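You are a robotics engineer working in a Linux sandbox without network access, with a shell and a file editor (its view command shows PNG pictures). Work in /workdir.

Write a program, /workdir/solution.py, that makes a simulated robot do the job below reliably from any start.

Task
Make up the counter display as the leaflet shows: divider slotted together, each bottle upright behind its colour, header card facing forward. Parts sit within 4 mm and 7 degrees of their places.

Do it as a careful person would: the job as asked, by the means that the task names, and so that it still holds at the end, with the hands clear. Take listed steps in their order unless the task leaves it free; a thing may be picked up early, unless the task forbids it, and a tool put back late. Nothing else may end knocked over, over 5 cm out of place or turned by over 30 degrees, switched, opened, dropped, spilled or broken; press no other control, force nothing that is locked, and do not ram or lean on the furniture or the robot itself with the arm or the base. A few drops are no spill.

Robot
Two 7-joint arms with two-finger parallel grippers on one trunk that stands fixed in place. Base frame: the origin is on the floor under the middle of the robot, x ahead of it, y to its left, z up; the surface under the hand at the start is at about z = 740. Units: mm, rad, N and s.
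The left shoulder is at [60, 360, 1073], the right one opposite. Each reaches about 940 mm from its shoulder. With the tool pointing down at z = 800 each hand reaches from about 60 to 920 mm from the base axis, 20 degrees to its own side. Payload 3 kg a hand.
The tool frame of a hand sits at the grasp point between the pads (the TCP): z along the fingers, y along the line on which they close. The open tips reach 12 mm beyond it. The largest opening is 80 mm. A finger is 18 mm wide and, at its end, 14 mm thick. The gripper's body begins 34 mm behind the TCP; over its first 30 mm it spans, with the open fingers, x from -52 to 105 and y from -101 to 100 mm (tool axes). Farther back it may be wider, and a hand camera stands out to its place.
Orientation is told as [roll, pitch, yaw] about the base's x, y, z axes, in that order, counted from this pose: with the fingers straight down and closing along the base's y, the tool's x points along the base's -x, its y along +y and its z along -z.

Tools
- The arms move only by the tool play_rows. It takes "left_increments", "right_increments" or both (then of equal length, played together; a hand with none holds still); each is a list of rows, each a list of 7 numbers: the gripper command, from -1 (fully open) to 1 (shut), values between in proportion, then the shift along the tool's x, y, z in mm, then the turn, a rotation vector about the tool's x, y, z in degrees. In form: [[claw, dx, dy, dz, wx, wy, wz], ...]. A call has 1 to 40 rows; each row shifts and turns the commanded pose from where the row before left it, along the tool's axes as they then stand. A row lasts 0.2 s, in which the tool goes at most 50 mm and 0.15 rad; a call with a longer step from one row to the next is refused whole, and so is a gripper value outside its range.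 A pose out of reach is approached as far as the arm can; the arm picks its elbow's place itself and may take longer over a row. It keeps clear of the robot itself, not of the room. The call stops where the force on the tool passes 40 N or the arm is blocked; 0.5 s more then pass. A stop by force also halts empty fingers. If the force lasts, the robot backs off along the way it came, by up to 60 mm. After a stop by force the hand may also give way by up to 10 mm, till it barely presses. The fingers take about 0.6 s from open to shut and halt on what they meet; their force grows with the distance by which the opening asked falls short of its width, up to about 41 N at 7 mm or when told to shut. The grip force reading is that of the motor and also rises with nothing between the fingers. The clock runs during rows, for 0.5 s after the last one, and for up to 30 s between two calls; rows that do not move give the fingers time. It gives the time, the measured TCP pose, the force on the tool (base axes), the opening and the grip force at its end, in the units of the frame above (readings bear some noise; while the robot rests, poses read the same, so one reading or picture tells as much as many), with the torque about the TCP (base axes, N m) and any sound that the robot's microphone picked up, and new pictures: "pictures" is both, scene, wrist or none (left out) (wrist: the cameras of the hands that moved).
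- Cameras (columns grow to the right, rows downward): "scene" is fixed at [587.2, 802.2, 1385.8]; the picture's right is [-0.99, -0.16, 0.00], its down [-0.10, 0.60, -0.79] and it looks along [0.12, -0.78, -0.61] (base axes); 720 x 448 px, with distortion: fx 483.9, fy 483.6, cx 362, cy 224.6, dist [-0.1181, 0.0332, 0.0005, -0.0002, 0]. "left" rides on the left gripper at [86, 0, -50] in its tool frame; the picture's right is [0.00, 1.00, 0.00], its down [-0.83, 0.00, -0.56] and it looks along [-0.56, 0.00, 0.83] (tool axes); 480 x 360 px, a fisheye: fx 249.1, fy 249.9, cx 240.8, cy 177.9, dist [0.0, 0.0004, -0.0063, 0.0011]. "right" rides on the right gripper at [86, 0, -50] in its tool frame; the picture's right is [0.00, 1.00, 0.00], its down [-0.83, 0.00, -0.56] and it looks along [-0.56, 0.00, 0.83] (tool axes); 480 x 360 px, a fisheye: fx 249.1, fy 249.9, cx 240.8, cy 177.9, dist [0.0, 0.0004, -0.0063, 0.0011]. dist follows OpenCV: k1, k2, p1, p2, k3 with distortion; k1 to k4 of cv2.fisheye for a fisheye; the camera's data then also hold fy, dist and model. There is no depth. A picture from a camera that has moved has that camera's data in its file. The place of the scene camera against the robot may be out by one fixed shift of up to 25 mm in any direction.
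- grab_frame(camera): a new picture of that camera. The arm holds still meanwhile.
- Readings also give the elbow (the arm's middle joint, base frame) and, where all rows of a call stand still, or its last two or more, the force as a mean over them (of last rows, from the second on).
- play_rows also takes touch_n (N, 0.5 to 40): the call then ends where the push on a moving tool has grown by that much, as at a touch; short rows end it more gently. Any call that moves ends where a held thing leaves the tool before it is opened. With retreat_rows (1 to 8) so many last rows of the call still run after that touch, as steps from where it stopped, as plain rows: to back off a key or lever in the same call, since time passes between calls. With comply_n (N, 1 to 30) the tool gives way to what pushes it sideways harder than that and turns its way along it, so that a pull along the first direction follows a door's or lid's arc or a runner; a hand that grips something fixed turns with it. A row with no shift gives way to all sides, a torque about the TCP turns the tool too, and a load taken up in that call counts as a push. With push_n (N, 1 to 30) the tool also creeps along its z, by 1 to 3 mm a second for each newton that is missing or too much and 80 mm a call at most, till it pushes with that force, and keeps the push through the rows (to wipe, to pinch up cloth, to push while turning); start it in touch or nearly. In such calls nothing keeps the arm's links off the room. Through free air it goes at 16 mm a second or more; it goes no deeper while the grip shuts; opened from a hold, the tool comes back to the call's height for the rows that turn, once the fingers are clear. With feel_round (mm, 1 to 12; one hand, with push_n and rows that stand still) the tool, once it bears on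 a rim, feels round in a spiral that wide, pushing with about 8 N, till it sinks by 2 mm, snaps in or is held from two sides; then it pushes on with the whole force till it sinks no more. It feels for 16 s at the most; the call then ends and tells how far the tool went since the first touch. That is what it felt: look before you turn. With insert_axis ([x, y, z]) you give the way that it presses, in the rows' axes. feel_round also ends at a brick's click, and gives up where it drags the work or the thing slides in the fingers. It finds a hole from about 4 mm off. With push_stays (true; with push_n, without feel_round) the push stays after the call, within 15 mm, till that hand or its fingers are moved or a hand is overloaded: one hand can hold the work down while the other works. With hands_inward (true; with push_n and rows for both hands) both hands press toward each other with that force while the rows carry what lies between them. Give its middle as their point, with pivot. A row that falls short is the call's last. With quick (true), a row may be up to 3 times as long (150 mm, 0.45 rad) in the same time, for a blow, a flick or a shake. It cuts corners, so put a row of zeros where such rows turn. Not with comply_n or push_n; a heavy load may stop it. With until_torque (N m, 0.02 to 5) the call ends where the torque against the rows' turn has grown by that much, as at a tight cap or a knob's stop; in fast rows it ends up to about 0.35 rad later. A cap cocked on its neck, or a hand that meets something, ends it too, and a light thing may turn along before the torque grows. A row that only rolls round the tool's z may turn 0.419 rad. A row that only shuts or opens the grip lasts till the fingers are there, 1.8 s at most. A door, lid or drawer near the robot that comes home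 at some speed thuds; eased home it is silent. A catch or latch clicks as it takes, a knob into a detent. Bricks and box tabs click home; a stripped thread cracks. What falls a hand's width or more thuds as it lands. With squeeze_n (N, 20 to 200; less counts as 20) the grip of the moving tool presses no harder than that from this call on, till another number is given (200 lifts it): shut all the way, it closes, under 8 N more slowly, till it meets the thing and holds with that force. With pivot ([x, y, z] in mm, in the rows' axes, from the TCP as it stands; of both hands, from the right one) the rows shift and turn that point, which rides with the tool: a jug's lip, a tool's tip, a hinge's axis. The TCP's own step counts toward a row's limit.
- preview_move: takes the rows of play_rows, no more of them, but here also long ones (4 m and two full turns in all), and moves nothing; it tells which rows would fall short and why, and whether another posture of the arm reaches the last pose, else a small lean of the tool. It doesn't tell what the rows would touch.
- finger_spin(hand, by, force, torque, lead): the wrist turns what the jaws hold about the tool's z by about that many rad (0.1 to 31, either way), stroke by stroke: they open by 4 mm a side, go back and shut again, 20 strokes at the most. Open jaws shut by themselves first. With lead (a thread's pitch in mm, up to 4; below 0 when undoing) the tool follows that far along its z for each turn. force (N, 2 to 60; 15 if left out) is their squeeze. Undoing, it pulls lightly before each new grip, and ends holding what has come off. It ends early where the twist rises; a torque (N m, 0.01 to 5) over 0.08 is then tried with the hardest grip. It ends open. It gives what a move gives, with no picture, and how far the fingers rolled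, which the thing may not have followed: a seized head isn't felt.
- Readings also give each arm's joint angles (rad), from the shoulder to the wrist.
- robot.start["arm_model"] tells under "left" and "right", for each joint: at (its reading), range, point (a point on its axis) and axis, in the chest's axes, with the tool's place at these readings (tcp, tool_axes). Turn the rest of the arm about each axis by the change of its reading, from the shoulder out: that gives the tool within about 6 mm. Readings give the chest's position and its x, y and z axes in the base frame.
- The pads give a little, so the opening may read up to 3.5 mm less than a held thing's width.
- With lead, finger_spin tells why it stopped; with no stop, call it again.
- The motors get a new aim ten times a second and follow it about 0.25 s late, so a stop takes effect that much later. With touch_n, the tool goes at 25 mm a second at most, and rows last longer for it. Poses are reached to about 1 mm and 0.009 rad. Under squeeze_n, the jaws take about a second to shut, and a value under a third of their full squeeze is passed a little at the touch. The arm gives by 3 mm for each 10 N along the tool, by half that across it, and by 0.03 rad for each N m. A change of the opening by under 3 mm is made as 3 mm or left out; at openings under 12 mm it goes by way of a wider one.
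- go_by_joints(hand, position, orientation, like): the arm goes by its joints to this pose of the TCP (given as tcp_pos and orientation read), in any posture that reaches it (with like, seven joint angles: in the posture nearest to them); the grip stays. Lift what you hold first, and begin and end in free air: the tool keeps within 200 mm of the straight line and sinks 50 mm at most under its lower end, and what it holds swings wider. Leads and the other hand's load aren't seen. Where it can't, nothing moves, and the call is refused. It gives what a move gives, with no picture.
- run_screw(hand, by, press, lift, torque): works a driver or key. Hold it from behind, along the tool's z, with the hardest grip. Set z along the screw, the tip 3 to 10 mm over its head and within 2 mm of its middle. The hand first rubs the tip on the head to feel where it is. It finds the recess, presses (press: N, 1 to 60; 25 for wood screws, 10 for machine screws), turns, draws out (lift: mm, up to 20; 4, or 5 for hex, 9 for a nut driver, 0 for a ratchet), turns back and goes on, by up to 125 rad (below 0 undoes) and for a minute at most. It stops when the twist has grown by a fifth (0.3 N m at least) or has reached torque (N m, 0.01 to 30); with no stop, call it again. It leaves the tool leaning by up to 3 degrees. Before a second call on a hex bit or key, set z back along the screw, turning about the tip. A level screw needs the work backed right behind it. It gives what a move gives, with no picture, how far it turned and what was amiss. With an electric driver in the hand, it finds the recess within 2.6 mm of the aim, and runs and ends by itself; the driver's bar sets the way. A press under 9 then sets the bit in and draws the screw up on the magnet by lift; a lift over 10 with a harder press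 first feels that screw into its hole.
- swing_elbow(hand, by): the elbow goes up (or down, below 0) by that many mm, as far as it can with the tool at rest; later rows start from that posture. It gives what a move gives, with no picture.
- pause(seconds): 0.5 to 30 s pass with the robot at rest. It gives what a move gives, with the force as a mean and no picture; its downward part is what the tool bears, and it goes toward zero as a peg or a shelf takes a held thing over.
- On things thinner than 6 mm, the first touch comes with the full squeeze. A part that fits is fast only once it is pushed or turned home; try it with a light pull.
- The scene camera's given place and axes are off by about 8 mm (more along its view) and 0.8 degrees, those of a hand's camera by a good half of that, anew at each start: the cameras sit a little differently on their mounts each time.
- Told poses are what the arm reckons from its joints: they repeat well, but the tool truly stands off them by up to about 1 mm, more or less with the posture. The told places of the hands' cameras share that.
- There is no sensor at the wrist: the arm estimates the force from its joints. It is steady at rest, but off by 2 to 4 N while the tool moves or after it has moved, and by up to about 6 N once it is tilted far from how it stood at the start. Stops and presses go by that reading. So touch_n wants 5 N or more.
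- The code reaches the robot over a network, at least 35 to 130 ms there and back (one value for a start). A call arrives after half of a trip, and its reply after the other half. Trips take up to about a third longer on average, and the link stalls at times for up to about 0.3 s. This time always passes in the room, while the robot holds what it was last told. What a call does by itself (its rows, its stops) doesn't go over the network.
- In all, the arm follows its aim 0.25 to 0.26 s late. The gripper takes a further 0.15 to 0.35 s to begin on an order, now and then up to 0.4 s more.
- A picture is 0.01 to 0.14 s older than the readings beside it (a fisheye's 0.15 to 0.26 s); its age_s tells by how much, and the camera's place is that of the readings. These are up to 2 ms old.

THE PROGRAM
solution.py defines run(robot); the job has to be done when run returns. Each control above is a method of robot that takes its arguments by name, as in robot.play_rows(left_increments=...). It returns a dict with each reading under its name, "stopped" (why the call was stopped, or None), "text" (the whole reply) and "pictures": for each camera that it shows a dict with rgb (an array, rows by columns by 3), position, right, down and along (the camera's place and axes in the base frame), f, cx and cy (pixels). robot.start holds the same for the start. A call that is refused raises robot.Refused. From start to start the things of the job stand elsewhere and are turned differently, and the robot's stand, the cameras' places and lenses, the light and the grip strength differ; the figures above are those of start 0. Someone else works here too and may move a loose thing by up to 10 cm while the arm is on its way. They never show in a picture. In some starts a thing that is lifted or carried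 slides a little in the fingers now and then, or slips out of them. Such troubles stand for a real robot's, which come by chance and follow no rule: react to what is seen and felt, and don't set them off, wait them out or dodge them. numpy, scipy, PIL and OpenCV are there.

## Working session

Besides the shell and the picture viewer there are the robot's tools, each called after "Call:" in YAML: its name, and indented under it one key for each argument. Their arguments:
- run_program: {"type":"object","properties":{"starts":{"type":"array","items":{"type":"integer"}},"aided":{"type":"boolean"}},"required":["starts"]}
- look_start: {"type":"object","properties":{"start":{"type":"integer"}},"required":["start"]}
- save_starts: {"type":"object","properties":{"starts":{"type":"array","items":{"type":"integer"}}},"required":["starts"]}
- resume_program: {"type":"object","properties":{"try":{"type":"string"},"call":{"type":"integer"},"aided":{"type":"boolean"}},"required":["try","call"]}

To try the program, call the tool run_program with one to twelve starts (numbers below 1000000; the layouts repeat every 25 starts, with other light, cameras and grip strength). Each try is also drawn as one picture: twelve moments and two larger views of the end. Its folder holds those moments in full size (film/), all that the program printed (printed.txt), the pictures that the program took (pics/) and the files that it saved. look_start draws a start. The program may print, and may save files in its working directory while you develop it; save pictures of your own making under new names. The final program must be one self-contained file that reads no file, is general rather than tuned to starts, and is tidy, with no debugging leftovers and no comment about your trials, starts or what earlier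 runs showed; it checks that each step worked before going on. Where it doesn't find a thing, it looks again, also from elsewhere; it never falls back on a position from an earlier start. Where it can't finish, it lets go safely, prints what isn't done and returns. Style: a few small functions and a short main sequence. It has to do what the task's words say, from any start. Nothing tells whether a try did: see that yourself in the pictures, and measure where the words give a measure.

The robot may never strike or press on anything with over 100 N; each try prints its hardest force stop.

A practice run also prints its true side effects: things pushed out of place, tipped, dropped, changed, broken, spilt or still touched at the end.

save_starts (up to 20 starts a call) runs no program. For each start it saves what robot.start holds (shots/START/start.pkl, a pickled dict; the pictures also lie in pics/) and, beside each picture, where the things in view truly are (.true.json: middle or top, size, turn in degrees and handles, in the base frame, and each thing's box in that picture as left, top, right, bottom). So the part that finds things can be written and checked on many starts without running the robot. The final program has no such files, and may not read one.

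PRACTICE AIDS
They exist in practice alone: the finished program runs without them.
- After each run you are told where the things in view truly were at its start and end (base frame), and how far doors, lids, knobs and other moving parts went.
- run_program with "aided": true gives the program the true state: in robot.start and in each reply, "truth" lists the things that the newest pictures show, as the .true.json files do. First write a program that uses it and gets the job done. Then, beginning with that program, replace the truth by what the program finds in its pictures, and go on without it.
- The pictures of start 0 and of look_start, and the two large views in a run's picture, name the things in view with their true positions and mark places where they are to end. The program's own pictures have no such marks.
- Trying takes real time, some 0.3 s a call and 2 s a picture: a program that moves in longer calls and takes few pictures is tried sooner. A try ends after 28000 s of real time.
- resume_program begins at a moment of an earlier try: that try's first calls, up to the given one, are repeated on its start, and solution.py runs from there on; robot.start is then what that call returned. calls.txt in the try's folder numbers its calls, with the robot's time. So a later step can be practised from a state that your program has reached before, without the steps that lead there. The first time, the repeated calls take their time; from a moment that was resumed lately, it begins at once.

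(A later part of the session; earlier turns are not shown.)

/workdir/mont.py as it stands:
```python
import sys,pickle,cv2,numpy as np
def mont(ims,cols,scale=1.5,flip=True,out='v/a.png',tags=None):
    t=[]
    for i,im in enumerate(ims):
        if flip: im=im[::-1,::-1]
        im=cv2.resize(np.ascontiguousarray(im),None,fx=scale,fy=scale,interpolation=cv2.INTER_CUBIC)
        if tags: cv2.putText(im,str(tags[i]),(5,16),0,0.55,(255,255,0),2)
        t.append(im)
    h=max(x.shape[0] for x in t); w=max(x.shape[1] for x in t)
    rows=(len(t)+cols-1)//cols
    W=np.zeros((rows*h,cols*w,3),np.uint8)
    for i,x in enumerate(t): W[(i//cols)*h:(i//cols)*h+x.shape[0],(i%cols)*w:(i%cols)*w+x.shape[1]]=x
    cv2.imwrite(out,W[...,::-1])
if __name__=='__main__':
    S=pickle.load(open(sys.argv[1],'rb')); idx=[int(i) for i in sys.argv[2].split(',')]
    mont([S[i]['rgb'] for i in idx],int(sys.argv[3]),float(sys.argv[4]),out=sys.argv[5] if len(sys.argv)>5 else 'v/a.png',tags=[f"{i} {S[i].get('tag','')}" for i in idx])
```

Call:
run_program:
  starts: [268,276,277,278,279,280,281,282,283,284,285,286]

```text
start 268: the program ran to its end; ended at 898 s after 631 calls; force stops 0; side effects: none; picture: runs/073_start268/film.png
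truly, at the start (base frame, mm): counter box middle [782.0, 11.0, 771.0], turned -24.0 degrees; long divider strip middle [836.0, 267.0, 777.0], turned -82.0 degrees; short divider strip middle [673.0, 246.0, 777.0], turned -82.0 degrees; short divider strip middle [727.0, 253.0, 777.0], turned -82.0 degrees; short divider strip middle [782.0, 260.0, 777.0], turned -82.0 degrees; header card middle [889.0, 274.0, 833.0], turned -82.0 degrees; blue display bottle middle [621.0, -146.0, 797.0], turned -117.0 degrees; white display bottle middle [598.0, -327.0, 797.0], turned 13.0 degrees; pink display bottle middle [759.0, -482.0, 797.0], turned -88.0 degrees; orange display bottle middle [809.0, -131.0, 797.0], turned -72.0 degrees; blue display bottle middle [610.0, -411.0, 797.0], turned 14.0 degrees; white display bottle middle [914.0, -120.0, 797.0], turned -114.0 degrees; orange display bottle middle [849.0, -275.0, 797.0], turned -96.0 degrees; pink display bottle middle [929.0, -371.0, 797.0], turned -42.0 degrees; purple display bottle middle [725.0, -332.0, 797.0], turned -67.0 degrees; strip stand middle [782.0, 260.0, 752.0], turned -82.0 degrees
truly, at the end (base frame, mm): counter box middle [681.0, 7.0, 771.0], turned -25.0 degrees; long divider strip middle [679.0, 4.0, 773.0], turned 155.0 degrees; short divider strip middle [680.0, 4.0, 773.0], turned 65.0 degrees; short divider strip middle [639.0, 23.0, 773.0], turned 65.0 degrees; header card middle [700.0, 48.0, 829.0], turned -25.0 degrees; blue display bottle middle [751.0, -3.0, 801.0], turned -117.0 degrees; white display bottle middle [650.0, -7.0, 801.0], turned 29.0 degrees; pink display bottle middle [608.0, 12.0, 801.0], turned -58.0 degrees; orange display bottle middle [711.0, 14.0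, 801.0], turned -69.0 degrees; blue display bottle middle [732.0, -45.0, 801.0], turned 39.0 degrees; white display bottle middle [670.0, 35.0, 801.0], turned -110.0 degrees; orange display bottle middle [692.0, -25.0, 801.0], turned -82.0 degrees; pink display bottle middle [629.0, 53.0, 801.0], turned -22.0 degrees
The display is made up.

start 276: the program ran to its end; ended at 852 s after 584 calls; force stops 0; side effects: none; picture: runs/073_start276/film.png
truly, at the start (base frame, mm): counter box middle [808.0, 73.0, 771.0], turned -19.0 degrees; long divider strip middle [784.0, 254.0, 777.0], turned -75.0 degrees; short divider strip middle [624.0, 211.0, 777.0], turned -75.0 degrees; short divider strip middle [677.0, 225.0, 777.0], turned -75.0 degrees; short divider strip middle [731.0, 240.0, 777.0], turned -75.0 degrees; header card middle [835.0, 268.0, 833.0], turned -75.0 degrees; blue display bottle middle [764.0, -75.0, 797.0], turned 147.0 degrees; white display bottle middle [656.0, -202.0, 797.0], turned -86.0 degrees; pink display bottle middle [565.0, -374.0, 797.0], turned -99.0 degrees; orange display bottle middle [670.0, -98.0, 797.0], turned -97.0 degrees; blue display bottle middle [693.0, -419.0, 797.0], turned -62.0 degrees; white display bottle middle [846.0, -209.0, 797.0], turned -87.0 degrees; orange display bottle middle [733.0, -186.0, 797.0], turned -128.0 degrees; pink display bottle middle [887.0, -395.0, 797.0], turned -47.0 degrees; purple display bottle middle [725.0, -282.0, 797.0], turned -67.0 degrees; strip stand middle [731.0, 240.0, 752.0], turned -75.0 degrees
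truly, at the end (base frame, mm): counter box middle [644.0, 58.0, 771.0], turned -19.0 degrees; long divider strip middle [643.0, 54.0, 773.0], turned 161.0 degrees; short divider strip middle [643.0, 54.0, 773.0], turned 71.0 degrees; short divider strip middle [600.0, 69.0, 773.0], turned 72.0 degrees; short divider strip middle [686.0, 40.0, 773.0], turned 71.0 degrees; header card middle [659.0, 99.0, 829.0], turned -19.0 degrees; blue display bottle middle [714.0, 55.0, 801.0], turned 152.0 degrees; white display bottle middle [629.0, 84.0, 801.0], turned -75.0 degrees; pink display bottle middle [585.0, 97.0, 801.0], turned -71.0 degrees; orange display bottle middle [674.0, 69.0, 801.0], turned -97.0 degrees; blue display bottle middle [700.0, 12.0, 801.0], turned -30.0 degrees; white display bottle middle [615.0, 40.0, 801.0], turned -72.0 degrees; orange display bottle middle [658.0, 25.0, 801.0], turned -116.0 degrees; pink display bottle middle [571.0, 55.0, 801.0], turned -19.0 degrees
The display is made up.

start 277: the program ran to its end; ended at 1027 s after 653 calls; force stops 0; side effects: none; picture: runs/073_start277/film.png
truly, at the start (base frame, mm): counter box middle [770.0, -114.0, 771.0], turned 15.0 degrees; long divider strip middle [820.0, 210.0, 777.0], turned -85.0 degrees; short divider strip middle [655.0, 195.0, 777.0], turned -85.0 degrees; short divider strip middle [710.0, 200.0, 777.0], turned -85.0 degrees; short divider strip middle [765.0, 205.0, 777.0], turned -85.0 degrees; header card middle [873.0, 214.0, 833.0], turned -85.0 degrees; blue display bottle middle [752.0, -237.0, 797.0], turned -97.0 degrees; white display bottle middle [598.0, -310.0, 797.0], turned 24.0 degrees; pink display bottle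 middle [599.0, -452.0, 797.0], turned -126.0 degrees; orange display bottle middle [601.0, -182.0, 797.0], turned -135.0 degrees; blue display bottle middle [679.0, -465.0, 797.0], turned 173.0 degrees; white display bottle middle [825.0, -241.0, 797.0], turned -92.0 degrees; orange display bottle middle [746.0, -302.0, 797.0], turned -76.0 degrees; pink display bottle middle [777.0, -476.0, 797.0], turned -35.0 degrees; strip stand middle [765.0, 205.0, 752.0], turned -85.0 degrees
truly, at the end (base frame, mm): counter box middle [669.0, -45.0, 771.0], turned 14.0 degrees; long divider strip middle [670.0, -48.0, 773.0], turned 15.0 degrees; short divider strip middle [670.0, -48.0, 773.0], turned -76.0 degrees; short divider strip middle [627.0, -60.0, 773.0], turned -77.0 degrees; short divider strip middle [714.0, -37.0, 773.0], turned -74.0 degrees; header card middle [658.0, -1.0, 829.0], turned 14.0 degrees; blue display bottle middle [730.0, -8.0, 801.0], turned -78.0 degrees; white display bottle middle [653.0, -76.0, 801.0], turned 78.0 degrees; pink display bottle middle [598.0, -42.0, 801.0], turned -56.0 degrees; orange display bottle middle [686.0, -20.0, 801.0], turned -93.0 degrees; blue display bottle middle [741.0, -53.0, 801.0], turned -117.0 degrees; white display bottle middle [643.0, -31.0, 801.0], turned -42.0 degrees; orange display bottle middle [697.0, -63.0, 801.0], turned -21.0 degrees; pink display bottle middle [610.0, -87.0, 801.0], turned 34.0 degrees; purple display bottle middle [725.0, -382.0, 797.0], turned -67.0 degrees
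The display is made up.

start 278: the program ran to its end; ended at 812 s after 554 calls; force stops 0; side effects: none; picture: runs/073_start278/film.png
truly, at the start (base frame, mm): counter box middle [620.0, 122.0, 771.0], turned 101.0 degrees; long divider strip middle [747.0, 333.0, 777.0], turned -87.0 degrees; short divider strip middle [582.0, 324.0, 777.0], turned -87.0 degrees; short divider strip middle [637.0, 327.0, 777.0], turned -87.0 degrees; short divider strip middle [692.0, 330.0, 777.0], turned -87.0 degrees; header card middle [800.0, 336.0, 833.0], turned -87.0 degrees; blue display bottle middle [496.0, -132.0, 797.0], turned -148.0 degrees; white display bottle middle [488.0, -215.0, 797.0], turned -98.0 degrees; pink display bottle middle [509.0, -339.0, 797.0], turned -86.0 degrees; orange display bottle middle [639.0, -82.0, 797.0], turned -100.0 degrees; blue display bottle middle [575.0, -327.0, 797.0], turned -89.0 degrees; white display bottle middle [720.0, -70.0, 797.0], turned -100.0 degrees; orange display bottle middle [715.0, -258.0, 797.0], turned -112.0 degrees; pink display bottle middle [774.0, -321.0, 797.0], turned -95.0 degrees; strip stand middle [692.0, 330.0, 752.0], turned -87.0 degrees; purple display bottle middle [575.0, -232.0, 797.0], turned -67.0 degrees
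truly, at the end (base frame, mm): counter box middle [661.0, 72.0, 771.0], turned 133.0 degrees; long divider strip middle [664.0, 74.0, 773.0], turned -48.0 degrees; short divider strip middle [664.0, 74.0, 773.0], turned -138.0 degrees; short divider strip middle [694.0, 41.0, 773.0], turned 42.0 degrees; short divider strip middle [633.0, 107.0, 773.0], turned -139.0 degrees; header card middle [628.0, 42.0, 829.0], turned 133.0 degrees; blue display bottle middle [601.0, 109.0, 801.0], turned 2.0 degrees; white display bottle middle [695.0, 73.0, 801.0], turned 61.0 degrees; pink display bottle middle [727.0, 39.0, 801.0], turned 88.0 degrees; orange display bottle middle [632.0, 76.0, 801.0], turned 52.0 degrees; blue display bottle middle [634.0, 140.0, 801.0], turned 85.0 degrees; white display bottle middle [663.0, 42.0, 801.0], turned 54.0 degrees; orange display bottle middle [666.0, 106.0, 801.0], turned 57.0 degrees; pink display bottle middle [693.0, 9.0, 801.0], turned 79.0 degrees; purple display bottle middle [575.0, -232.0, 797.0], turned -67.0 degrees
The display is made up.

start 279: the program ran to its end; ended at 761 s after 516 calls; force stops 0; side effects: none; picture: runs/073_start279/film.png
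truly, at the start (base frame, mm): counter box middle [605.0, -41.0, 771.0], turned 46.0 degrees; long divider strip middle [543.0, 309.0, 777.0], turned -69.0 degrees; short divider strip middle [390.0, 249.0, 777.0], turned -69.0 degrees; short divider strip middle [441.0, 269.0, 777.0], turned -69.0 degrees; short divider strip middle [492.0, 289.0, 777.0], turned -69.0 degrees; header card middle [593.0, 329.0, 833.0], turned -69.0 degrees; blue display bottle middle [461.0, -109.0, 797.0], turned -119.0 degrees; white display bottle middle [428.0, -226.0, 797.0], turned -87.0 degrees; pink display bottle middle [421.0, -295.0, 797.0], turned -119.0 degrees; orange display bottle middle [500.0, -200.0, 797.0], turned -114.0 degrees; blue display bottle middle [500.0, -402.0, 797.0], turned -100.0 degrees; white display bottle middle [620.0, -204.0, 797.0], turned -118.0 degrees; orange display bottle middle [679.0, -297.0, 797.0], turned -113.0 degrees; pink display bottle middle [666.0, -390.0, 797.0], turned 55.0 degrees; purple display bottle middle [525.0, -282.0, 797.0], turned -67.0 degrees; strip stand middle [492.0, 289.0, 752.0], turned -69.0 degrees
truly, at the end (base frame, mm): counter box middle [602.0, -35.0, 771.0], turned 47.0 degrees; long divider strip middle [605.0, -36.0, 773.0], turned 47.0 degrees; short divider strip middle [605.0, -37.0, 773.0], turned 137.0 degrees; short divider strip middle [574.0, -70.0, 773.0], turned -42.0 degrees; short divider strip middle [636.0, -4.0, 773.0], turned 137.0 degrees; header card middle [570.0, -4.0, 829.0], turned 47.0 degrees; blue display bottle middle [636.0, 27.0, 801.0], turned -60.0 degrees; white display bottle middle [607.0, -68.0, 801.0], turned -15.0 degrees; pink display bottle middle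 [542.0, -70.0, 801.0], turned -38.0 degrees; orange display bottle middle [604.0, -4.0, 801.0], turned -42.0 degrees; blue display bottle middle [667.0, -2.0, 801.0], turned -3.0 degrees; white display bottle middle [573.0, -36.0, 801.0], turned -42.0 degrees; orange display bottle middle [637.0, -35.0, 801.0], turned -27.0 degrees; pink display bottle middle [576.0, -101.0, 801.0], turned 150.0 degrees; purple display bottle middle [525.0, -282.0, 797.0], turned -67.0 degrees; strip stand middle [499.0, 292.0, 752.0], turned -68.0 degrees
The display is made up.

start 280: the program ran to its end; ended at 827 s after 578 calls; force stops 0; side effects: none; picture: runs/073_start280/film.png
truly, at the start (base frame, mm): counter box middle [770.0, -122.0, 771.0], turned -17.0 degrees; long divider strip middle [790.0, 183.0, 777.0], turned -75.0 degrees; short divider strip middle [631.0, 140.0, 777.0], turned -75.0 degrees; short divider strip middle [684.0, 154.0, 777.0], turned -75.0 degrees; short divider strip middle [737.0, 169.0, 777.0], turned -75.0 degrees; header card middle [842.0, 197.0, 833.0], turned -75.0 degrees; blue display bottle middle [616.0, -237.0, 797.0], turned -125.0 degrees; white display bottle middle [586.0, -332.0, 797.0], turned -52.0 degrees; pink display bottle middle [603.0, -412.0, 797.0], turned -117.0 degrees; orange display bottle middle [698.0, -289.0, 797.0], turned -102.0 degrees; blue display bottle middle [700.0, -502.0, 797.0], turned 42.0 degrees; white display bottle middle [839.0, -297.0, 797.0], turned 73.0 degrees; orange display bottle middle [927.0, -315.0, 797.0], turned -112.0 degrees; pink display bottle middle [815.0, -509.0, 797.0], turned -154.0 degrees; strip stand middle [737.0, 169.0, 752.0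], turned -75.0 degrees
truly, at the end (base frame, mm): counter box middle [663.0, -54.0, 771.0], turned -19.0 degrees; long divider strip middle [662.0, -58.0, 773.0], turned 161.0 degrees; short divider strip middle [662.0, -58.0, 773.0], turned 72.0 degrees; short divider strip middle [619.0, -43.0, 773.0], turned 72.0 degrees; short divider strip middle [705.0, -72.0, 773.0], turned 72.0 degrees; header card middle [678.0, -13.0, 829.0], turned -19.0 degrees; blue display bottle middle [735.0, -58.0, 801.0], turned -111.0 degrees; white display bottle middle [649.0, -29.0, 801.0], turned -29.0 degrees; pink display bottle middle [606.0, -15.0, 801.0], turned -86.0 degrees; orange display bottle middle [691.0, -44.0, 801.0], turned -82.0 degrees; blue display bottle middle [720.0, -102.0, 801.0], turned 82.0 degrees; white display bottle middle [634.0, -73.0, 801.0], turned 95.0 degrees; orange display bottle middle [677.0, -88.0, 801.0], turned -88.0 degrees; pink display bottle middle [590.0, -59.0, 801.0], turned -117.0 degrees; purple display bottle middle [725.0, -382.0, 797.0], turned -67.0 degrees
The display is made up.

start 281: the program ran to its end; ended at 860 s after 591 calls; force stops 0; side effects: none; picture: runs/073_start281/film.png
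truly, at the start (base frame, mm): counter box middle [744.0, 64.0, 771.0], turned 131.0 degrees; long divider strip middle [806.0, 312.0, 777.0], turned -60.0 degrees; short divider strip middle [662.0, 230.0, 777.0], turned -60.0 degrees; short divider strip middle [710.0, 258.0, 777.0], turned -60.0 degrees; short divider strip middle [758.0, 285.0, 777.0], turned -60.0 degrees; header card middle [852.0, 339.0, 833.0], turned -60.0 degrees; blue display bottle middle [674.0, -144.0, 797.0], turned -128.0 degrees; white display bottle middle [660.0, -220.0, 797.0], turned -76.0 degrees; pink display bottle middle [671.0, -306.0, 797.0], turned -53.0 degrees; orange display bottle middle [772.0, -109.0, 797.0], turned -104.0 degrees; blue display bottle middle [776.0, -359.0, 797.0], turned -74.0 degrees; white display bottle middle [886.0, -90.0, 797.0], turned -96.0 degrees; orange display bottle middle [894.0, -226.0, 797.0], turned -83.0 degrees; pink display bottle middle [920.0, -333.0, 797.0], turned -38.0 degrees; purple display bottle middle [775.0, -232.0, 797.0], turned -67.0 degrees; strip stand middle [758.0, 285.0, 752.0], turned -60.0 degrees
truly, at the end (base frame, mm): counter box middle [679.0, 40.0, 771.0], turned 131.0 degrees; long divider strip middle [681.0, 43.0, 773.0], turned -49.0 degrees; short divider strip middle [681.0, 43.0, 773.0], turned -139.0 degrees; short divider strip middle [711.0, 9.0, 773.0], turned 41.0 degrees; short divider strip middle [651.0, 77.0, 773.0], turned -138.0 degrees; header card middle [644.0, 11.0, 829.0], turned 131.0 degrees; blue display bottle middle [619.0, 80.0, 801.0], turned 29.0 degrees; white display bottle middle [713.0, 42.0, 801.0], turned 87.0 degrees; pink display bottle middle [708.0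, -22.0, 801.0], turned 119.0 degrees; orange display bottle middle [649.0, 45.0, 801.0], turned 52.0 degrees; blue display bottle middle [654.0, 109.0, 801.0], turned 102.0 degrees; white display bottle middle [679.0, 12.0, 801.0], turned 62.0 degrees; orange display bottle middle [685.0, 76.0, 801.0], turned 84.0 degrees; pink display bottle middle [743.0, 8.0, 801.0], turned 136.0 degrees
The display is made up.

start 282: the program ran to its end; ended at 878 s after 578 calls; force stops 0; side effects: none; picture: runs/073_start282/film.png
truly, at the start (base frame, mm): counter box middle [758.0, 187.0, 771.0], turned 167.0 degrees; long divider strip middle [673.0, 416.0, 777.0], turned -88.0 degrees; short divider strip middle [508.0, 410.0, 777.0], turned -88.0 degrees; short divider strip middle [563.0, 412.0, 777.0], turned -88.0 degrees; short divider strip middle [618.0, 414.0, 777.0], turned -88.0 degrees; header card middle [726.0, 418.0, 833.0], turned -88.0 degrees; blue display bottle middle [553.0, 0.0, 797.0], turned -122.0 degrees; white display bottle middle [536.0, -116.0, 797.0], turned -101.0 degrees; pink display bottle middle [548.0, -302.0, 797.0], turned 48.0 degrees; orange display bottle middle [647.0, -67.0, 797.0], turned -113.0 degrees; blue display bottle middle [519.0, -219.0, 797.0], turned -74.0 degrees; white display bottle middle [754.0, -60.0, 797.0], turned -109.0 degrees; orange display bottle middle [845.0, -174.0, 797.0], turned -104.0 degrees; pink display bottle middle [798.0, -277.0, 797.0], turned -59.0 degrees; purple display bottle middle [625.0, -182.0, 797.0], turned -67.0 degrees; strip stand middle [618.0, 414.0, 752.0], turned -88.0 degrees
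truly, at the end (base frame, mm): counter box middle [638.0, 92.0, 771.0], turned 136.0 degrees; long divider strip middle [640.0, 95.0, 773.0], turned -44.0 degrees; short divider strip middle [640.0, 95.0, 773.0], turned -134.0 degrees; short divider strip middle [673.0, 64.0, 773.0], turned -133.0 degrees; short divider strip middle [607.0, 126.0, 773.0], turned -134.0 degrees; header card middle [607.0, 60.0, 829.0], turned 136.0 degrees; blue display bottle middle [575.0, 125.0, 801.0], turned 19.0 degrees; white display bottle middle [672.0, 95.0, 801.0], turned 53.0 degrees; pink display bottle middle [705.0, 64.0, 801.0], turned -144.0 degrees; orange display bottle middle [609.0, 93.0, 801.0], turned 168.0 degrees; blue display bottle middle [605.0, 158.0, 801.0], turned 91.0 degrees; white display bottle middle [640.0, 63.0, 801.0], turned 49.0 degrees; orange display bottle middle [640.0, 127.0, 801.0], turned 64.0 degrees; pink display bottle middle [674.0, 31.0, 801.0], turned 117.0 degrees; strip stand middle [608.0, 414.0, 752.0], turned -89.0 degrees
The display is made up.

start 283: the program ran to its end; ended at 810 s after 558 calls; force stops 0; side effects: none; picture: runs/073_start283/film.png
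truly, at the start (base frame, mm): counter box middle [522.0, 23.0, 771.0], turned 145.0 degrees; long divider strip middle [649.0, 275.0, 777.0], turned -74.0 degrees; short divider strip middle [490.0, 231.0, 777.0], turned -74.0 degrees; short divider strip middle [543.0, 245.0, 777.0], turned -74.0 degrees; short divider strip middle [596.0, 260.0, 777.0], turned -74.0 degrees; header card middle [700.0, 289.0, 833.0], turned -74.0 degrees; blue display bottle middle [414.0, -168.0, 797.0], turned -141.0 degrees; white display bottle middle [453.0, -287.0, 797.0], turned -95.0 degrees; pink display bottle middle [373.0, -352.0, 797.0], turned -74.0 degrees; orange display bottle middle [519.0, -128.0, 797.0], turned -109.0 degrees; blue display bottle middle [514.0, -358.0, 797.0], turned -156.0 degrees; white display bottle middle [683.0, -126.0, 797.0], turned -70.0 degrees; orange display bottle middle [724.0, -208.0, 797.0], turned 117.0 degrees; pink display bottle middle [628.0, -278.0, 797.0], turned -78.0 degrees; purple display bottle middle [525.0, -282.0, 797.0], turned -67.0 degrees; strip stand middle [596.0, 260.0, 752.0], turned -74.0 degrees
truly, at the end (base frame, mm): counter box middle [519.0, 27.0, 771.0], turned 148.0 degrees; long divider strip middle [521.0, 30.0, 773.0], turned 148.0 degrees; short divider strip middle [521.0, 30.0, 773.0], turned -122.0 degrees; short divider strip middle [559.0, 6.0, 773.0], turned -122.0 degrees; short divider strip middle [483.0, 54.0, 773.0], turned -122.0 degrees; header card middle [495.0, -10.0, 829.0], turned 148.0 degrees; blue display bottle middle [452.0, 47.0, 801.0], turned 23.0 degrees; white display bottle middle [552.0, 38.0, 801.0], turned 87.0 degrees; pink display bottle middle [590.0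, 13.0, 801.0], turned -88.0 degrees; orange display bottle middle [490.0, 23.0, 801.0], turned -172.0 degrees; blue display bottle middle [476.0, 86.0, 801.0], turned 36.0 degrees; white display bottle middle [529.0, -1.0, 801.0], turned 102.0 degrees; orange display bottle middle [514.0, 62.0, 801.0], turned -63.0 degrees; pink display bottle middle [566.0, -26.0, 801.0], turned 107.0 degrees; purple display bottle middle [525.0, -282.0, 797.0], turned -67.0 degrees; strip stand middle [592.0, 259.0, 752.0], turned -74.0 degrees
The display is made up.

start 284: the program ran to its end; ended at 1661 s after 1061 calls; force stops 3, the hardest at 44 N; side effects: none; picture: runs/073_start284/film.png
truly, at the start (base frame, mm): counter box middle [760.0, 134.0, 771.0], turned 174.0 degrees; long divider strip middle [875.0, 406.0, 777.0], turned -120.0 degrees; short divider strip middle [732.0, 489.0, 777.0], turned -120.0 degrees; short divider strip middle [780.0, 462.0, 777.0], turned -120.0 degrees; short divider strip middle [827.0, 434.0, 777.0], turned -120.0 degrees; header card middle [921.0, 379.0, 833.0], turned -120.0 degrees; blue display bottle middle [633.0, 16.0, 797.0], turned -139.0 degrees; white display bottle middle [637.0, -173.0, 797.0], turned -44.0 degrees; pink display bottle middle [646.0, -308.0, 797.0], turned -82.0 degrees; orange display bottle middle [665.0, -83.0, 797.0], turned -128.0 degrees; blue display bottle middle [725.0, -249.0, 797.0], turned -94.0 degrees; white display bottle middle [804.0, -37.0, 797.0], turned -72.0 degrees; orange display bottle middle [824.0, -164.0, 797.0], turned -142.0 degrees; pink display bottle middle [938.0, -161.0, 797.0], turned -90.0 degrees; purple display bottle middle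 [725.0, -182.0, 797.0], turned -67.0 degrees
truly, at the end (base frame, mm): counter box middle [656.0, 14.0, 771.0], turned -166.0 degrees; long divider strip middle [656.0, 17.0, 773.0], turned 15.0 degrees; short divider strip middle [656.0, 17.0, 773.0], turned -75.0 degrees; short divider strip middle [700.0, 28.0, 773.0], turned -76.0 degrees; short divider strip middle [612.0, 6.0, 773.0], turned -77.0 degrees; header card middle [667.0, -31.0, 829.0], turned -166.0 degrees; blue display bottle middle [595.0, -21.0, 801.0], turned 158.0 degrees; white display bottle middle [683.0, 1.0, 801.0], turned -92.0 degrees; pink display bottle middle [727.0, 13.0, 801.0], turned -118.0 degrees; orange display bottle middle [641.0, -10.0, 801.0], turned 180.0 degrees; blue display bottle middle [587.0, 21.0, 801.0], turned -132.0 degrees; white display bottle middle [672.0, 46.0, 801.0], turned -18.0 degrees; orange display bottle middle [628.0, 34.0, 801.0], turned -138.0 degrees; pink display bottle middle [716.0, 56.0, 801.0], turned -133.0 degrees; purple display bottle middle [709.0, -174.0, 797.0], turned -68.0 degrees
Stopped: something slipped out of the right hand.
The display is made up.

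start 285: the program ran to its end; ended at 624 s after 377 calls; force stops 0; side effects: none; picture: runs/073_start285/film.png
truly, at the start (base frame, mm): counter box middle [651.0, 32.0, 771.0], turned -119.0 degrees; long divider strip middle [771.0, 247.0, 777.0], turned -112.0 degrees; short divider strip middle [618.0, 309.0, 777.0], turned -112.0 degrees; short divider strip middle [669.0, 288.0, 777.0], turned -112.0 degrees; short divider strip middle [720.0, 268.0, 777.0], turned -112.0 degrees; header card middle [821.0, 228.0, 833.0], turned -112.0 degrees; blue display bottle middle [678.0, -131.0, 797.0], turned -83.0 degrees; white display bottle middle [582.0, -272.0, 797.0], turned -104.0 degrees; pink display bottle middle [550.0, -392.0, 797.0], turned -108.0 degrees; orange display bottle middle [601.0, -204.0, 797.0], turned -75.0 degrees; blue display bottle middle [655.0, -401.0, 797.0], turned -72.0 degrees; white display bottle middle [877.0, -82.0, 797.0], turned -87.0 degrees; orange display bottle middle [837.0, -189.0, 797.0], turned -130.0 degrees; pink display bottle middle [743.0, -256.0, 797.0], turned -99.0 degrees; purple display bottle middle [675.0, -282.0, 797.0], turned -67.0 degrees; strip stand middle [720.0, 268.0, 752.0], turned -112.0 degrees
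truly, at the end (base frame, mm): counter box middle [645.0, 24.0, 771.0], turned -118.0 degrees; long divider strip middle [654.0, 20.0, 745.0], turned -118.0 degrees; short divider strip middle [573.0, 235.0, 769.0], turned 167.0 degrees; short divider strip middle [618.0, 309.0, 777.0], turned -112.0 degrees; short divider strip middle [670.0, 288.0, 777.0], turned -112.0 degrees; header card middle [801.0, 328.0, 830.0], turned -111.0 degrees; blue display bottle middle [678.0, -131.0, 797.0], turned -83.0 degrees; white display bottle middle [582.0, -272.0, 797.0], turned -104.0 degrees; pink display bottle middle [550.0, -392.0, 797.0], turned -108.0 degrees; orange display bottle middle [601.0, -204.0, 797.0], turned -75.0 degrees; blue display bottle middle [655.0, -401.0, 797.0], turned -72.0 degrees; white display bottle middle [877.0, -82.0, 797.0], turned -87.0 degrees; orange display bottle middle [837.0, -189.0, 797.0], turned -130.0 degrees; pink display bottle middle [743.0, -256.0, 797.0], turned -99.0 degrees; purple display bottle middle [675.0, -282.0, 797.0], turned -67.0 degrees
Stopped: the long strip doesn't stand.
Not in the display: the short strip 1, the short strip 2, the short strip 3, the header, 8 of the bottles.

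start 286: the program ran to its end; ended at 784 s after 555 calls; force stops 0; side effects: none; picture: runs/073_start286/film.png
truly, at the start (base frame, mm): counter box middle [629.0, 162.0, 771.0], turned -16.0 degrees; long divider strip middle [795.0, 375.0, 777.0], turned -62.0 degrees; short divider strip middle [649.0, 298.0, 777.0], turned -62.0 degrees; short divider strip middle [697.0, 324.0, 777.0], turned -62.0 degrees; short divider strip middle [746.0, 350.0, 777.0], turned -62.0 degrees; header card middle [842.0, 400.0, 833.0], turned -62.0 degrees; blue display bottle middle [559.0, -157.0, 797.0], turned -93.0 degrees; white display bottle middle [569.0, -248.0, 797.0], turned -81.0 degrees; pink display bottle middle [562.0, -334.0, 797.0], turned -102.0 degrees; orange display bottle middle [758.0, -68.0, 797.0], turned -98.0 degrees; blue display bottle middle [677.0, -345.0, 797.0], turned -64.0 degrees; white display bottle middle [673.0, -38.0, 797.0], turned -64.0 degrees; orange display bottle middle [798.0, -151.0, 797.0], turned -144.0 degrees; pink display bottle middle [858.0, -257.0, 797.0], turned -88.0 degrees; purple display bottle middle [675.0, -232.0, 797.0], turned -67.0 degrees; strip stand middle [746.0, 350.0, 752.0], turned -62.0 degrees
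truly, at the end (base frame, mm): counter box middle [614.0, 151.0, 771.0], turned -47.0 degrees; long divider strip middle [611.0, 148.0, 773.0], turned -46.0 degrees; short divider strip middle [611.0, 148.0, 773.0], turned 43.0 degrees; short divider strip middle [580.0, 181.0, 773.0], turned 45.0 degrees; short divider strip middle [642.0, 116.0, 773.0], turned 43.0 degrees; header card middle [646.0, 181.0, 829.0], turned -47.0 degrees; blue display bottle middle [675.0, 114.0, 801.0], turned -117.0 degrees; white display bottle middle [580.0, 149.0, 801.0], turned -96.0 degrees; pink display bottle middle [547.0, 181.0, 801.0], turned -107.0 degrees; orange display bottle middle [644.0, 147.0, 801.0], turned -123.0 degrees; blue display bottle middle [642.0, 83.0, 801.0], turned -67.0 degrees; white display bottle middle [613.0, 180.0, 801.0], turned -93.0 degrees; orange display bottle middle [610.0, 115.0, 801.0], turned -165.0 degrees; pink display bottle middle [581.0, 213.0, 801.0], turned -97.0 degrees
The display is made up.
```

```bash
cd /workdir && ./sm 073 | cut -c1-120 | grep -v cpu; grep -n "" runs/073_start285/log.txt | grep -n -m1 "long " ; W=150 ./lg 073_start285 100 200 | head -70
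```

```text
== 073_start268
== 073_start276
== 073_start277
203 from side [1.5 -0.6 0.3] 1.91 near [1.5 -0.6 0.3] 1.91
248 from side [1.7 -0.8 -0.1] 1.90 near [1.7 -0.8 -0.1] 1.89
293 from side [0.1 -1.0 0.1] 1.83 near [0.1 -1.0 0.1] 1.82
305 from side [0.8 -1.1 0.4] 1.86 near [0.8 -1.1 0.4] 1.85
317 from side [1.4 -0.7 0.9] 1.88 near [1.5 -0.8 0.9] 1.85
329 from side [0.7 -1.5 -0.2] 1.82 near [0.7 -1.5 -0.2] 1.82
== 073_start278
77 SETBACK the box is not where it was
== 073_start279
== 073_start280
== 073_start281
== 073_start282
319 SETBACK a bottle doesn't go in
== 073_start283
268 SETBACK a bottle doesn't go in
499 SETBACK a bottle doesn't go in
== 073_start284
186 from side [-0.7 -0.0 14.8] 1.90 near [0.6 -4.9 1.3] 1.02
194 from side [-0.8 0.0 12.8] 1.91 near [-0.8 0.0 12.8] 1.89
202 from side [2.0 -38.5 -80.6] 1.19 near [4.5 1.2 14.2] 0.51
203 SETBACK the left arm is held up
204 SETBACK something slipped out of the left hand
245 pinch [6.0 6.0 6.0 6.0 3.6 6.0]
245 drag [611.3 192.1 0.00 557.0 195.0 0.00 557.0 195.0 0.00] [611.3 192.1 755.3 0.0 0.0 -60.0]
245 retreat box 20.00 [20.0 -40.0] 68.65 0.00
309 pinch [0.0 0.0 0.0 0.0 0.0 0.0]
351 from side [1.0 -12.8 0.7] 1.88 near [1.0 -12.8 0.6] 1.85
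362 from side [0.4 0.2 0.4] 1.92 near [0.4 0.1 0.4] 1.91
585 SETBACK something slipped out of the right hand
672 SETBACK a grip missed
689 SETBACK a grip missed
706 SETBACK a grip missed
723 SETBACK a grip missed
740 SETBACK a grip missed
1060 SETBACK the right arm is held up
1061 STOPPED something slipped out of the right hand
== 073_start285
129 SETBACK something slipped out of the left hand
145 SETBACK the long strip isn't in its place
185 pinch [11.2 0.0 0.0 11.2 0.0 10.6]
240 from side [-0.6 -12.4 -0.1] 1.91 near [-0.6 -12.4 -0.1] 1.90
251 from side [1.0 -0.0 -0.2] 1.89 near [0.9 -0.3 0.1] 1.88
302 from side [9.7 -20.6 -53.9] 1.91 near [3.0 -4.1 0.4] 0.80
313 from side [2.7 3.9 1.1] 1.89 near [2.7 3.9 1.1] 1.90
338 from side [2.2 4.7 9.3] 1.87 near [2.6 -2.5 1.9] 1.25
349 from side [-1.7 0.3 -0.4] 1.93 near [-1.8 0.2 -0.3] 1.92
352 SETBACK the long strip doesn't stand
355 SETBACK the long strip doesn't stand
357 SETBACK the long strip doesn't stand
359 SETBACK the long strip doesn't stand
361 SETBACK the long strip doesn't stand
363 SETBACK the long strip doesn't stand
365 SETBACK the long strip doesn't stand
367 SETBACK the long strip doesn't stand
369 SETBACK the long strip doesn't stand
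371 SETBACK the long strip doesn't stand
371 STOPPED the long strip doesn't stand
== 073_start286
104:104:113 find_card long strip [0.7 55.6 8.0 -0.6 0.0 0.0] 0.72
108 search stand [670.6 288.4 -111.8] 0.86
113 confirm stand [671.2 288.6 -111.6] moved [-0.5 0.4 0.1] 0.91
113 find_card long strip [0.7 55.6 8.0 -0.6 0.0 0.0] 0.72
119 confirm stand [671.3 288.0 -111.6] moved [0.5 0.3 0.1] 0.87
125 drawn 0.87 0.24
128 confirm box [650.1 32.1 -118.7] moved [-0.2 0.9 -0.2] 0.96
128 looks right True
129   l [621.6 -12.7 971.8 0.0 4.1 -118.7] e [-17.0 -26.5 -2.3 -0.3 -1.2 0.1] g 0.00 F (-1.50 2.30 0.50) stopped in row 5 (left hand): the held thing 
129 SETBACK something slipped out of the left hand
135 confirm box [649.3 32.3 -118.6] moved [0.2 -0.7 0.0] 0.95
135 find_card long strip [-2.5 -5.6 4.0 0.0 0.0 0.9] 0.06
140 confirm box [649.1 32.3 -118.6] moved [0.1 -0.2 0.0] 0.96
140 find_card long strip [-3.3 1.1 4.0 0.0 0.0 -0.9] 0.14
145 confirm box [649.3 32.7 -118.6] moved [-0.4 0.0 0.0] 0.97
145 find_card long strip [0.1 -7.8 4.0 0.0 0.0 1.4] 0.11
145 SETBACK the long strip isn't in its place
161 fallen [519.5 -22.2 740.1 -89.6 -0.4 -117.3] 1.09
185 fallen [519.6 -21.9 741.1 90.4 0.2 62.7] 1.25
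185 pinch [11.2 0.0 0.0 11.2 0.0 10.6]
190 confirm long strip [519.4 -21.8 63.0] moved [0.0 0.3 0.2] 0.44
193 search long strip [518.9 -21.8 62.9] 0.44
196 search long strip [519.0 -21.9 62.9] 0.42
199 search long strip [519.3 -21.9 63.0] 0.55
```

```bash
cd /workdir && W=150 ./lg 073_start285 251 352 all | cut -c1-140 | sed -n '1,46p'; python rp.py 073_start285 255-352 4 0.7
```

```text
251   r swing [400.0 -500.0 1060.0 0.0 0.0 0.0] e [-0.2 -0.3 0.0 -0.1 -0.2 0.2] 
251 from side [1.0 -0.0 -0.2] 1.89 near [0.9 -0.3 0.1] 1.88
252   l [580.3 69.8 972.0 0.0 0.0 -118.5] e [0.4 0.6 -0.8 0.0 0.1 0.0] g 3.10 F (-0.60 1.10 -0.50) 
254 confirm box [650.3 32.0 -118.4] moved [-0.1 1.1 0.2] 0.98
254 looks right True
255   l [622.3 -12.5 971.8 0.0 4.0 -118.4] e [0.5 -0.2 -1.1 -0.1 0.1 -0.1] g 3.10 F (-0.50 3.10 0.80) 
256   l [622.3 -12.5 842.2 0.0 4.0 -118.4] e [0.5 0.3 -0.9 -0.1 0.0 -0.1] g 3.10 F (-0.70 0.20 1.50) 
257   l [619.1 -18.3 779.0 0.0 0.0 -118.4] e [-0.4 0.6 -0.3 -0.1 0.0 -0.1] g 3.10 F (-1.10 1.70 1.30) 
257 entered [3.6 0.6 2.7 -0.1 0.0 -0.1]
258   l [619.1 -18.3 770.0 0.0 0.0 -118.4] e [-0.4 0.6 5.7 -0.1 0.0 -0.1] g 3.10 F (-0.80 1.00 1.70) TOUCH 5
258 seated [3.6 0.6 -0.3 -0.1 0.0 -0.1]
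261   l [619.8 -18.3 775.7 -0.1 0.0 -118.4] e [0.1 0.0 0.0 0.1 0.0 -0.0] g 4.00 F (-0.40 1.20 1.30) 
263   l [619.8 -18.3 775.7 -0.1 0.0 -118.4] e [0.1 0.0 0.0 0.1 0.0 -0.0] g 7.80 F (-0.50 1.00 1.30) 
269 tilt (0 0 0)
270   l [619.8 -18.3 775.7 -0.1 0.0 -118.4] e [0.0 0.0 -0.1 0.1 0.0 -0.0] g 15.80 F (-0.40 1.20 1.50) 
271   l [619.8 -18.4 810.7 -0.0 0.0 -118.4] e [-0.1 -0.8 0.1 0.0 0.0 -0.0] g 15.80 F (-0.60 0.50 -0.50) 
272   l [619.7 -18.3 990.0 -0.0 -0.0 -118.4] e [-0.5 0.1 -0.9 -0.2 0.0 -0.0] g 15.80 F (0.10 1.40 0.20) 
273   l [619.8 -18.2 989.8 -0.1 0.0 -118.4] e [0.3 -0.2 0.6 -0.0 0.0 -0.0] g 80.00 F (0.10 1.70 0.30) 
274   l swing [650.3 32.0 990.0 0.0 0.0 -73.4] e [-0.1 0.0 -0.3 -0.3 0.2 0.3] 
275   l [650.3 32.0 940.0 0.0 0.0 -73.4] e [-0.3 0.3 1.2 0.4 -0.3 -0.3] g 80.00 F (-0.10 1.30 1.20) 
277 confirm box [648.0 29.9 -118.2] moved [3.0 -1.0 0.1] 0.93
277 find_card long strip [-0.6 -2.1 4.0 0.0 0.0 -0.3] 0.58
278   l [650.4 32.1 990.0 0.1 -0.1 -73.4] e [0.5 0.0 -0.0 0.3 -0.2 -0.2] g 80.00 F (-0.60 0.80 -1.20) 
279   l swing [551.4 324.7 990.0 0.0 0.0 -66.6] e [-0.3 0.1 0.2 0.1 0.1 -0.2] 
280   l [551.4 324.7 940.0 0.0 0.0 -66.6] e [0.5 0.0 -0.4 -0.1 -0.3 0.3] g 80.00 F (-0.30 1.10 2.40) 
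282 confirm stand [670.4 289.2 -111.6] moved [-0.8 -1.3 0.0] 0.95
282 find_card short strip 1 [-0.1 -111.6 8.0 -2.1 0.0 -0.0] 0.66
283   l [551.4 324.6 939.9 -0.0 -0.1 -66.5] e [0.4 0.2 -0.1 -0.1 -0.2 0.2] g 22.00 F (0.00 1.10 2.20) 
284   l [551.5 324.5 990.0 -0.1 -0.1 -66.5] e [0.0 -0.5 0.2 -0.1 -0.2 0.2] g 22.00 F (-0.80 2.20 -1.10) 
285   l swing [561.2 309.8 990.0 -2.1 0.0 -111.6] e [-0.4 -0.1 0.1 0.0 0.1 -0.1] 
286   l [561.2 309.8 815.0 -2.1 0.0 -111.6] e [0.6 -0.1 0.3 0.0 0.0 -0.0] g 22.00 F (-0.60 1.00 0.80) 
288 confirm stand [670.4 288.4 -111.5] moved [0.8 0.3 0.0] 0.92
289   l [561.2 308.9 815.0 -2.1 0.0 -111.5] e [0.8 0.5 0.1 0.0 0.1 -0.1] g 22.00 F (-0.40 1.20 0.00) 
290   l [560.0 309.4 780.0 -2.1 0.0 -111.5] e [0.9 -0.5 -0.1 0.0 0.0 -0.1] g 22.00 F (0.30 2.00 1.00) 
291   l [559.8 309.2 780.0 -2.0 -0.0 -111.6] e [0.7 -0.4 0.0 0.0 0.1 -0.2] g 3.10 F (0.40 1.80 0.90) 
292   l [558.6 308.9 805.0 0.0 0.1 -111.5] e [-0.0 0.2 -1.0 -0.2 -0.1 0.2] g 3.10 F (0.70 2.10 -2.30) 
294 drawn 0.91 0.47
295   l [615.8 47.2 902.0 0.0 0.1 -28.2] e [0.9 0.5 0.1 0.0 -0.1 -0.2] g 3.10 F (-0.60 1.60 -0.10) 
297 confirm box [648.3 29.8 -118.2] moved [-0.1 0.3 0.0] 0.94
297 corner 3.60 -0.00 1.32 -0.59
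297 looks right False
298   l [572.1 127.9 980.0 0.0 0.0 -54.7] e [0.4 0.4 -0.4 -0.3 0.2 0.4] g 3.10 F (0.90 1.10 -0.30) 
299   r swing [384.1 -32.7 1000.0 0.0 -30.0 45.3] e [0.0 0.3 -0.5 0.1 0.1 -0.1] 
302   r swing [400.0 -500.0 1060.0 0.0 0.0 0.0] e [-0.4 -0.1 0.6 0.1 -0.1 0.0] 
302 from side [9.7 -20.6 -53.9] 1.91 near [3.0 -4.1 0.4] 0.80
303   l [528.6 189.3 866.1 0.0 0.0 -54.7] e [-0.4 0.5 -0.4 -0.2 -0.1 0.1] g 3.10 F (-1.50 0.20 0.30) 
```

View /workdir/v/a.png

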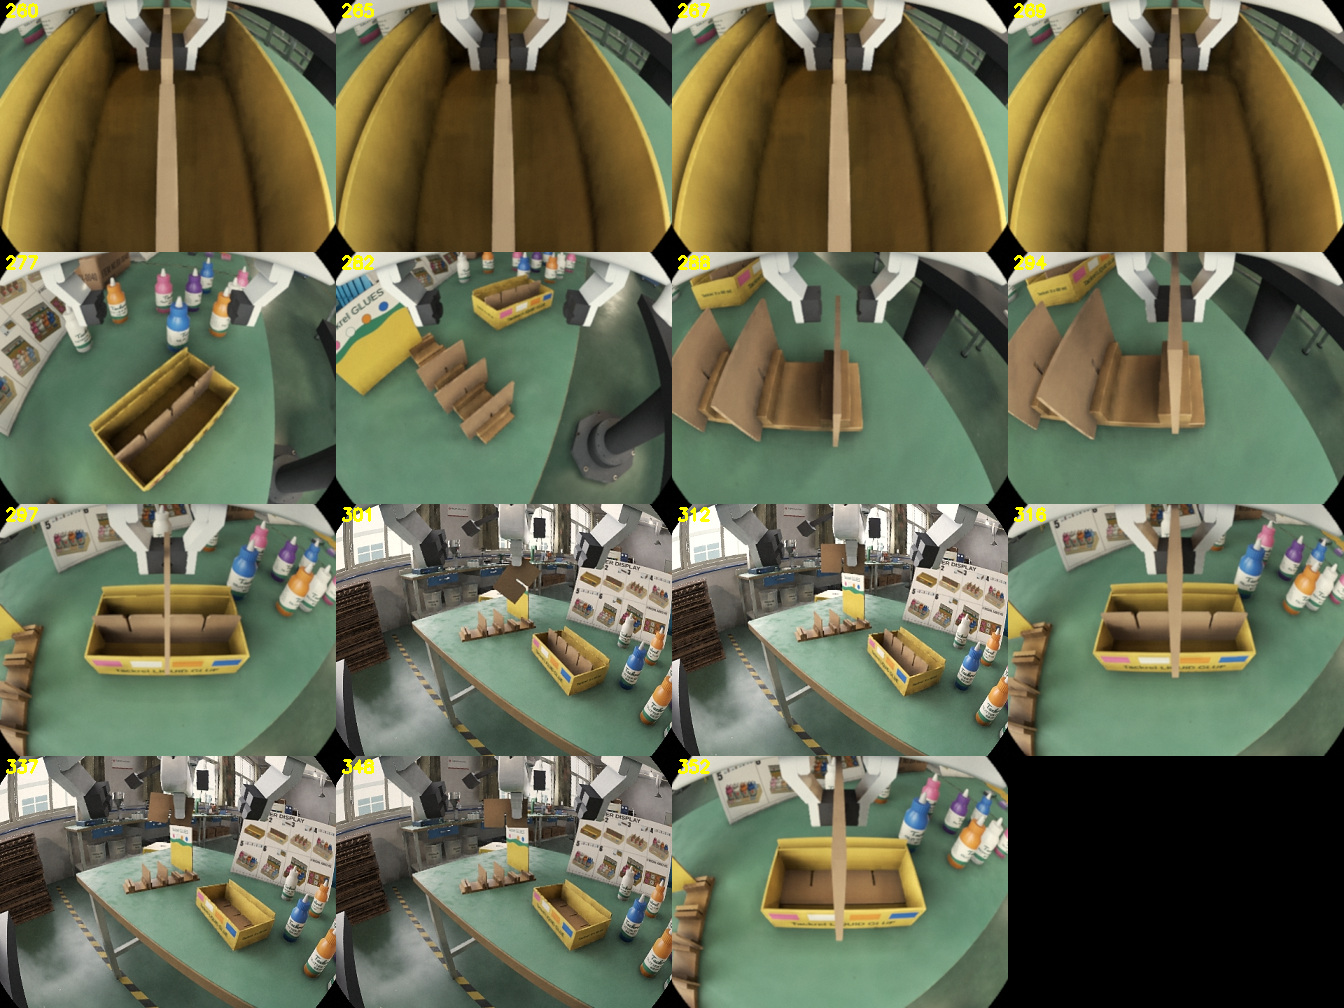

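```bash
cd /workdir && W=150 ./lg 073_start285 303 338 all | cut -c1-130
```

```text
303   l [528.6 189.3 866.1 0.0 0.0 -54.7] e [-0.4 0.5 -0.4 -0.2 -0.1 0.1] g 3.10 F (-1.50 0.20 0.30) 
304   l [578.4 119.0 792.0 0.0 0.0 -54.7] e [0.8 0.6 1.3 0.1 0.3 0.2] g 3.10 F (-2.00 2.60 4.70) 
305   l [578.4 119.0 783.0 0.0 0.0 -54.7] e [2.3 0.4 4.1 0.2 0.1 0.1] g 3.10 F (0.80 -0.60 10.10) ASTRAY
306   l [580.1 117.3 787.1 0.2 0.1 -54.6] e [-0.2 0.2 -0.1 -0.0 0.0 -0.0] g 8.10 F (-0.70 1.00 1.40) 
307   l [572.1 127.9 772.0 0.0 0.0 -54.7] e [-1.0 0.2 -5.0 -0.2 -0.1 0.1] g 8.10 F (0.70 -0.40 1.40) ASTRAY
308   l [571.7 128.8 767.0 -0.2 -0.1 -54.6] e [0.1 0.0 0.1 0.0 0.0 0.0] g 3.10 F (0.70 -0.30 1.20) 
309   l [572.1 127.9 980.0 0.0 0.0 -54.7] e [-1.4 -0.2 0.1 -0.2 -0.1 -0.0] g 3.10 F (0.90 0.80 -1.50) 
310   r swing [384.1 -32.7 1000.0 0.0 -30.0 45.3] e [0.5 -0.0 -0.4 -0.1 0.1 0.0] 
313   r swing [400.0 -500.0 1060.0 0.0 0.0 0.0] e [-0.3 -0.1 -0.3 -0.1 -0.1 0.1] 
313 from side [2.7 3.9 1.1] 1.89 near [2.7 3.9 1.1] 1.90
314   l [612.8 48.8 902.0 0.0 0.0 -28.2] e [0.2 -0.0 0.5 -0.1 0.0 -0.1] g 3.10 F (0.10 0.80 0.70) 
316 confirm box [648.3 30.1 -118.2] moved [-0.2 -0.1 -0.0] 0.97
316 corner -1.90 -0.45 1.08 -0.58
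316 looks right True
316 long [-0.5 0.9 0.0 0.0 0.0 -0.4] 0.62
317   l [666.4 31.6 902.1 0.0 -4.0 -28.2] e [-0.6 -0.6 0.5 -0.3 -0.0 -0.2] g 3.10 F (-0.50 1.70 -0.10) 
318   l [666.4 31.6 851.3 0.0 -4.0 -28.2] e [0.3 0.1 -0.3 -0.2 -0.0 -0.2] g 3.10 F (-0.80 1.00 2.50) 
319   l [665.5 32.1 808.0 0.0 0.0 -28.2] e [-0.5 -0.2 6.5 0.1 0.3 0.0] g 3.10 F (-1.10 1.20 0.90) TOUCH 26
319 entered [-3.2 8.9 38.6 0.1 0.3 0.0]
320   l [664.7 32.5 808.8 0.0 -2.3 -28.2] e [0.9 -0.3 5.2 -0.1 1.5 0.0] g 3.10 F (0.10 0.80 1.00) TOUCH 2
321   l [666.1 31.8 807.1 -0.0 2.3 -28.2] e [-0.2 -0.3 5.4 0.2 -1.3 0.0] g 3.10 F (-0.50 0.60 0.60) TOUCH 2
322   l [665.5 32.1 808.0 0.0 0.0 -28.2] e [-0.3 -0.1 4.2 -0.1 0.2 0.2] g 3.10 F (-0.10 0.70 0.30) TOUCH 1
323   l [661.2 24.2 808.0 0.0 0.0 -28.2] e [1.2 0.5 3.1 0.3 0.7 0.0] g 3.10 F (1.70 3.00 4.20) 
324   l [661.2 24.2 779.0 0.0 0.0 -28.2] e [1.2 0.2 31.6 0.3 0.9 0.0] g 3.10 F (-0.30 1.90 -0.40) TOUCH 2
325   l [661.2 24.2 779.0 0.0 0.0 -28.2] e [0.5 0.3 31.1 0.0 0.5 0.0] g 3.10 F (0.40 1.50 -0.80) TOUCH 2
325 seated [-2.3 0.3 34.3 0.0 0.5 0.0]
326   l [661.2 24.2 811.6 0.0 0.0 -28.2] e [0.0 0.1 0.2 0.1 -0.2 0.0] g 3.10 F (-0.60 1.10 -0.50) 
327   l [661.2 24.2 779.0 0.0 0.0 -28.2] e [0.0 0.1 30.0 0.1 0.3 0.0] g 3.10 F (-0.50 1.20 -0.40) TOUCH 3
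327 seated [-2.6 0.2 33.1 0.1 0.3 0.0]
328   l [661.2 24.2 810.5 0.0 0.0 -28.2] e [-0.7 -0.0 0.9 0.2 -0.4 0.0] g 3.10 F (-0.30 0.20 0.70) 
329   l [661.2 24.2 779.0 0.0 0.0 -28.2] e [-0.6 -0.1 29.6 0.2 -0.4 0.0] g 3.10 F (-0.30 1.40 0.50) TOUCH 2
329 seated [-2.9 -0.0 32.5 0.2 -0.4 0.0]
330   l [661.2 24.2 810.1 0.0 0.0 -28.2] e [0.1 0.1 0.4 -0.2 -0.0 -0.5] g 3.10 F (-0.50 1.30 -0.60) 
331   l [661.2 24.2 779.0 0.0 0.0 -28.2] e [0.2 0.0 28.7 -0.2 -0.0 -0.5] g 3.10 F (-0.40 1.60 -0.50) TOUCH 2
331 seated [-2.3 0.1 31.7 -0.2 -0.0 -0.5]
332   l [661.2 24.2 809.2 0.0 0.0 -28.2] e [-0.2 0.8 -0.2 -0.2 0.0 0.0] g 3.10 F (-0.40 -1.20 -1.10) 
333   l [661.2 24.4 874.2 -0.0 0.0 -28.2] e [0.0 0.0 -0.3 -0.1 -0.0 0.0] g 3.10 F (-0.30 1.00 -2.80) 
334   l [572.1 127.9 980.0 0.0 0.0 -54.7] e [-0.2 -1.2 -0.8 0.4 -0.2 0.2] g 3.10 F (1.20 0.30 0.60) 
335   r swing [384.1 -32.7 1000.0 0.0 -30.0 45.3] e [-0.2 0.1 -0.3 0.1 -0.0 0.1] 
338   r swing [400.0 -500.0 1060.0 0.0 0.0 0.0] e [0.7 0.1 0.1 -0.1 0.1 0.0] 
338 from side [2.2 4.7 9.3] 1.87 near [2.6 -2.5 1.9] 1.25
```

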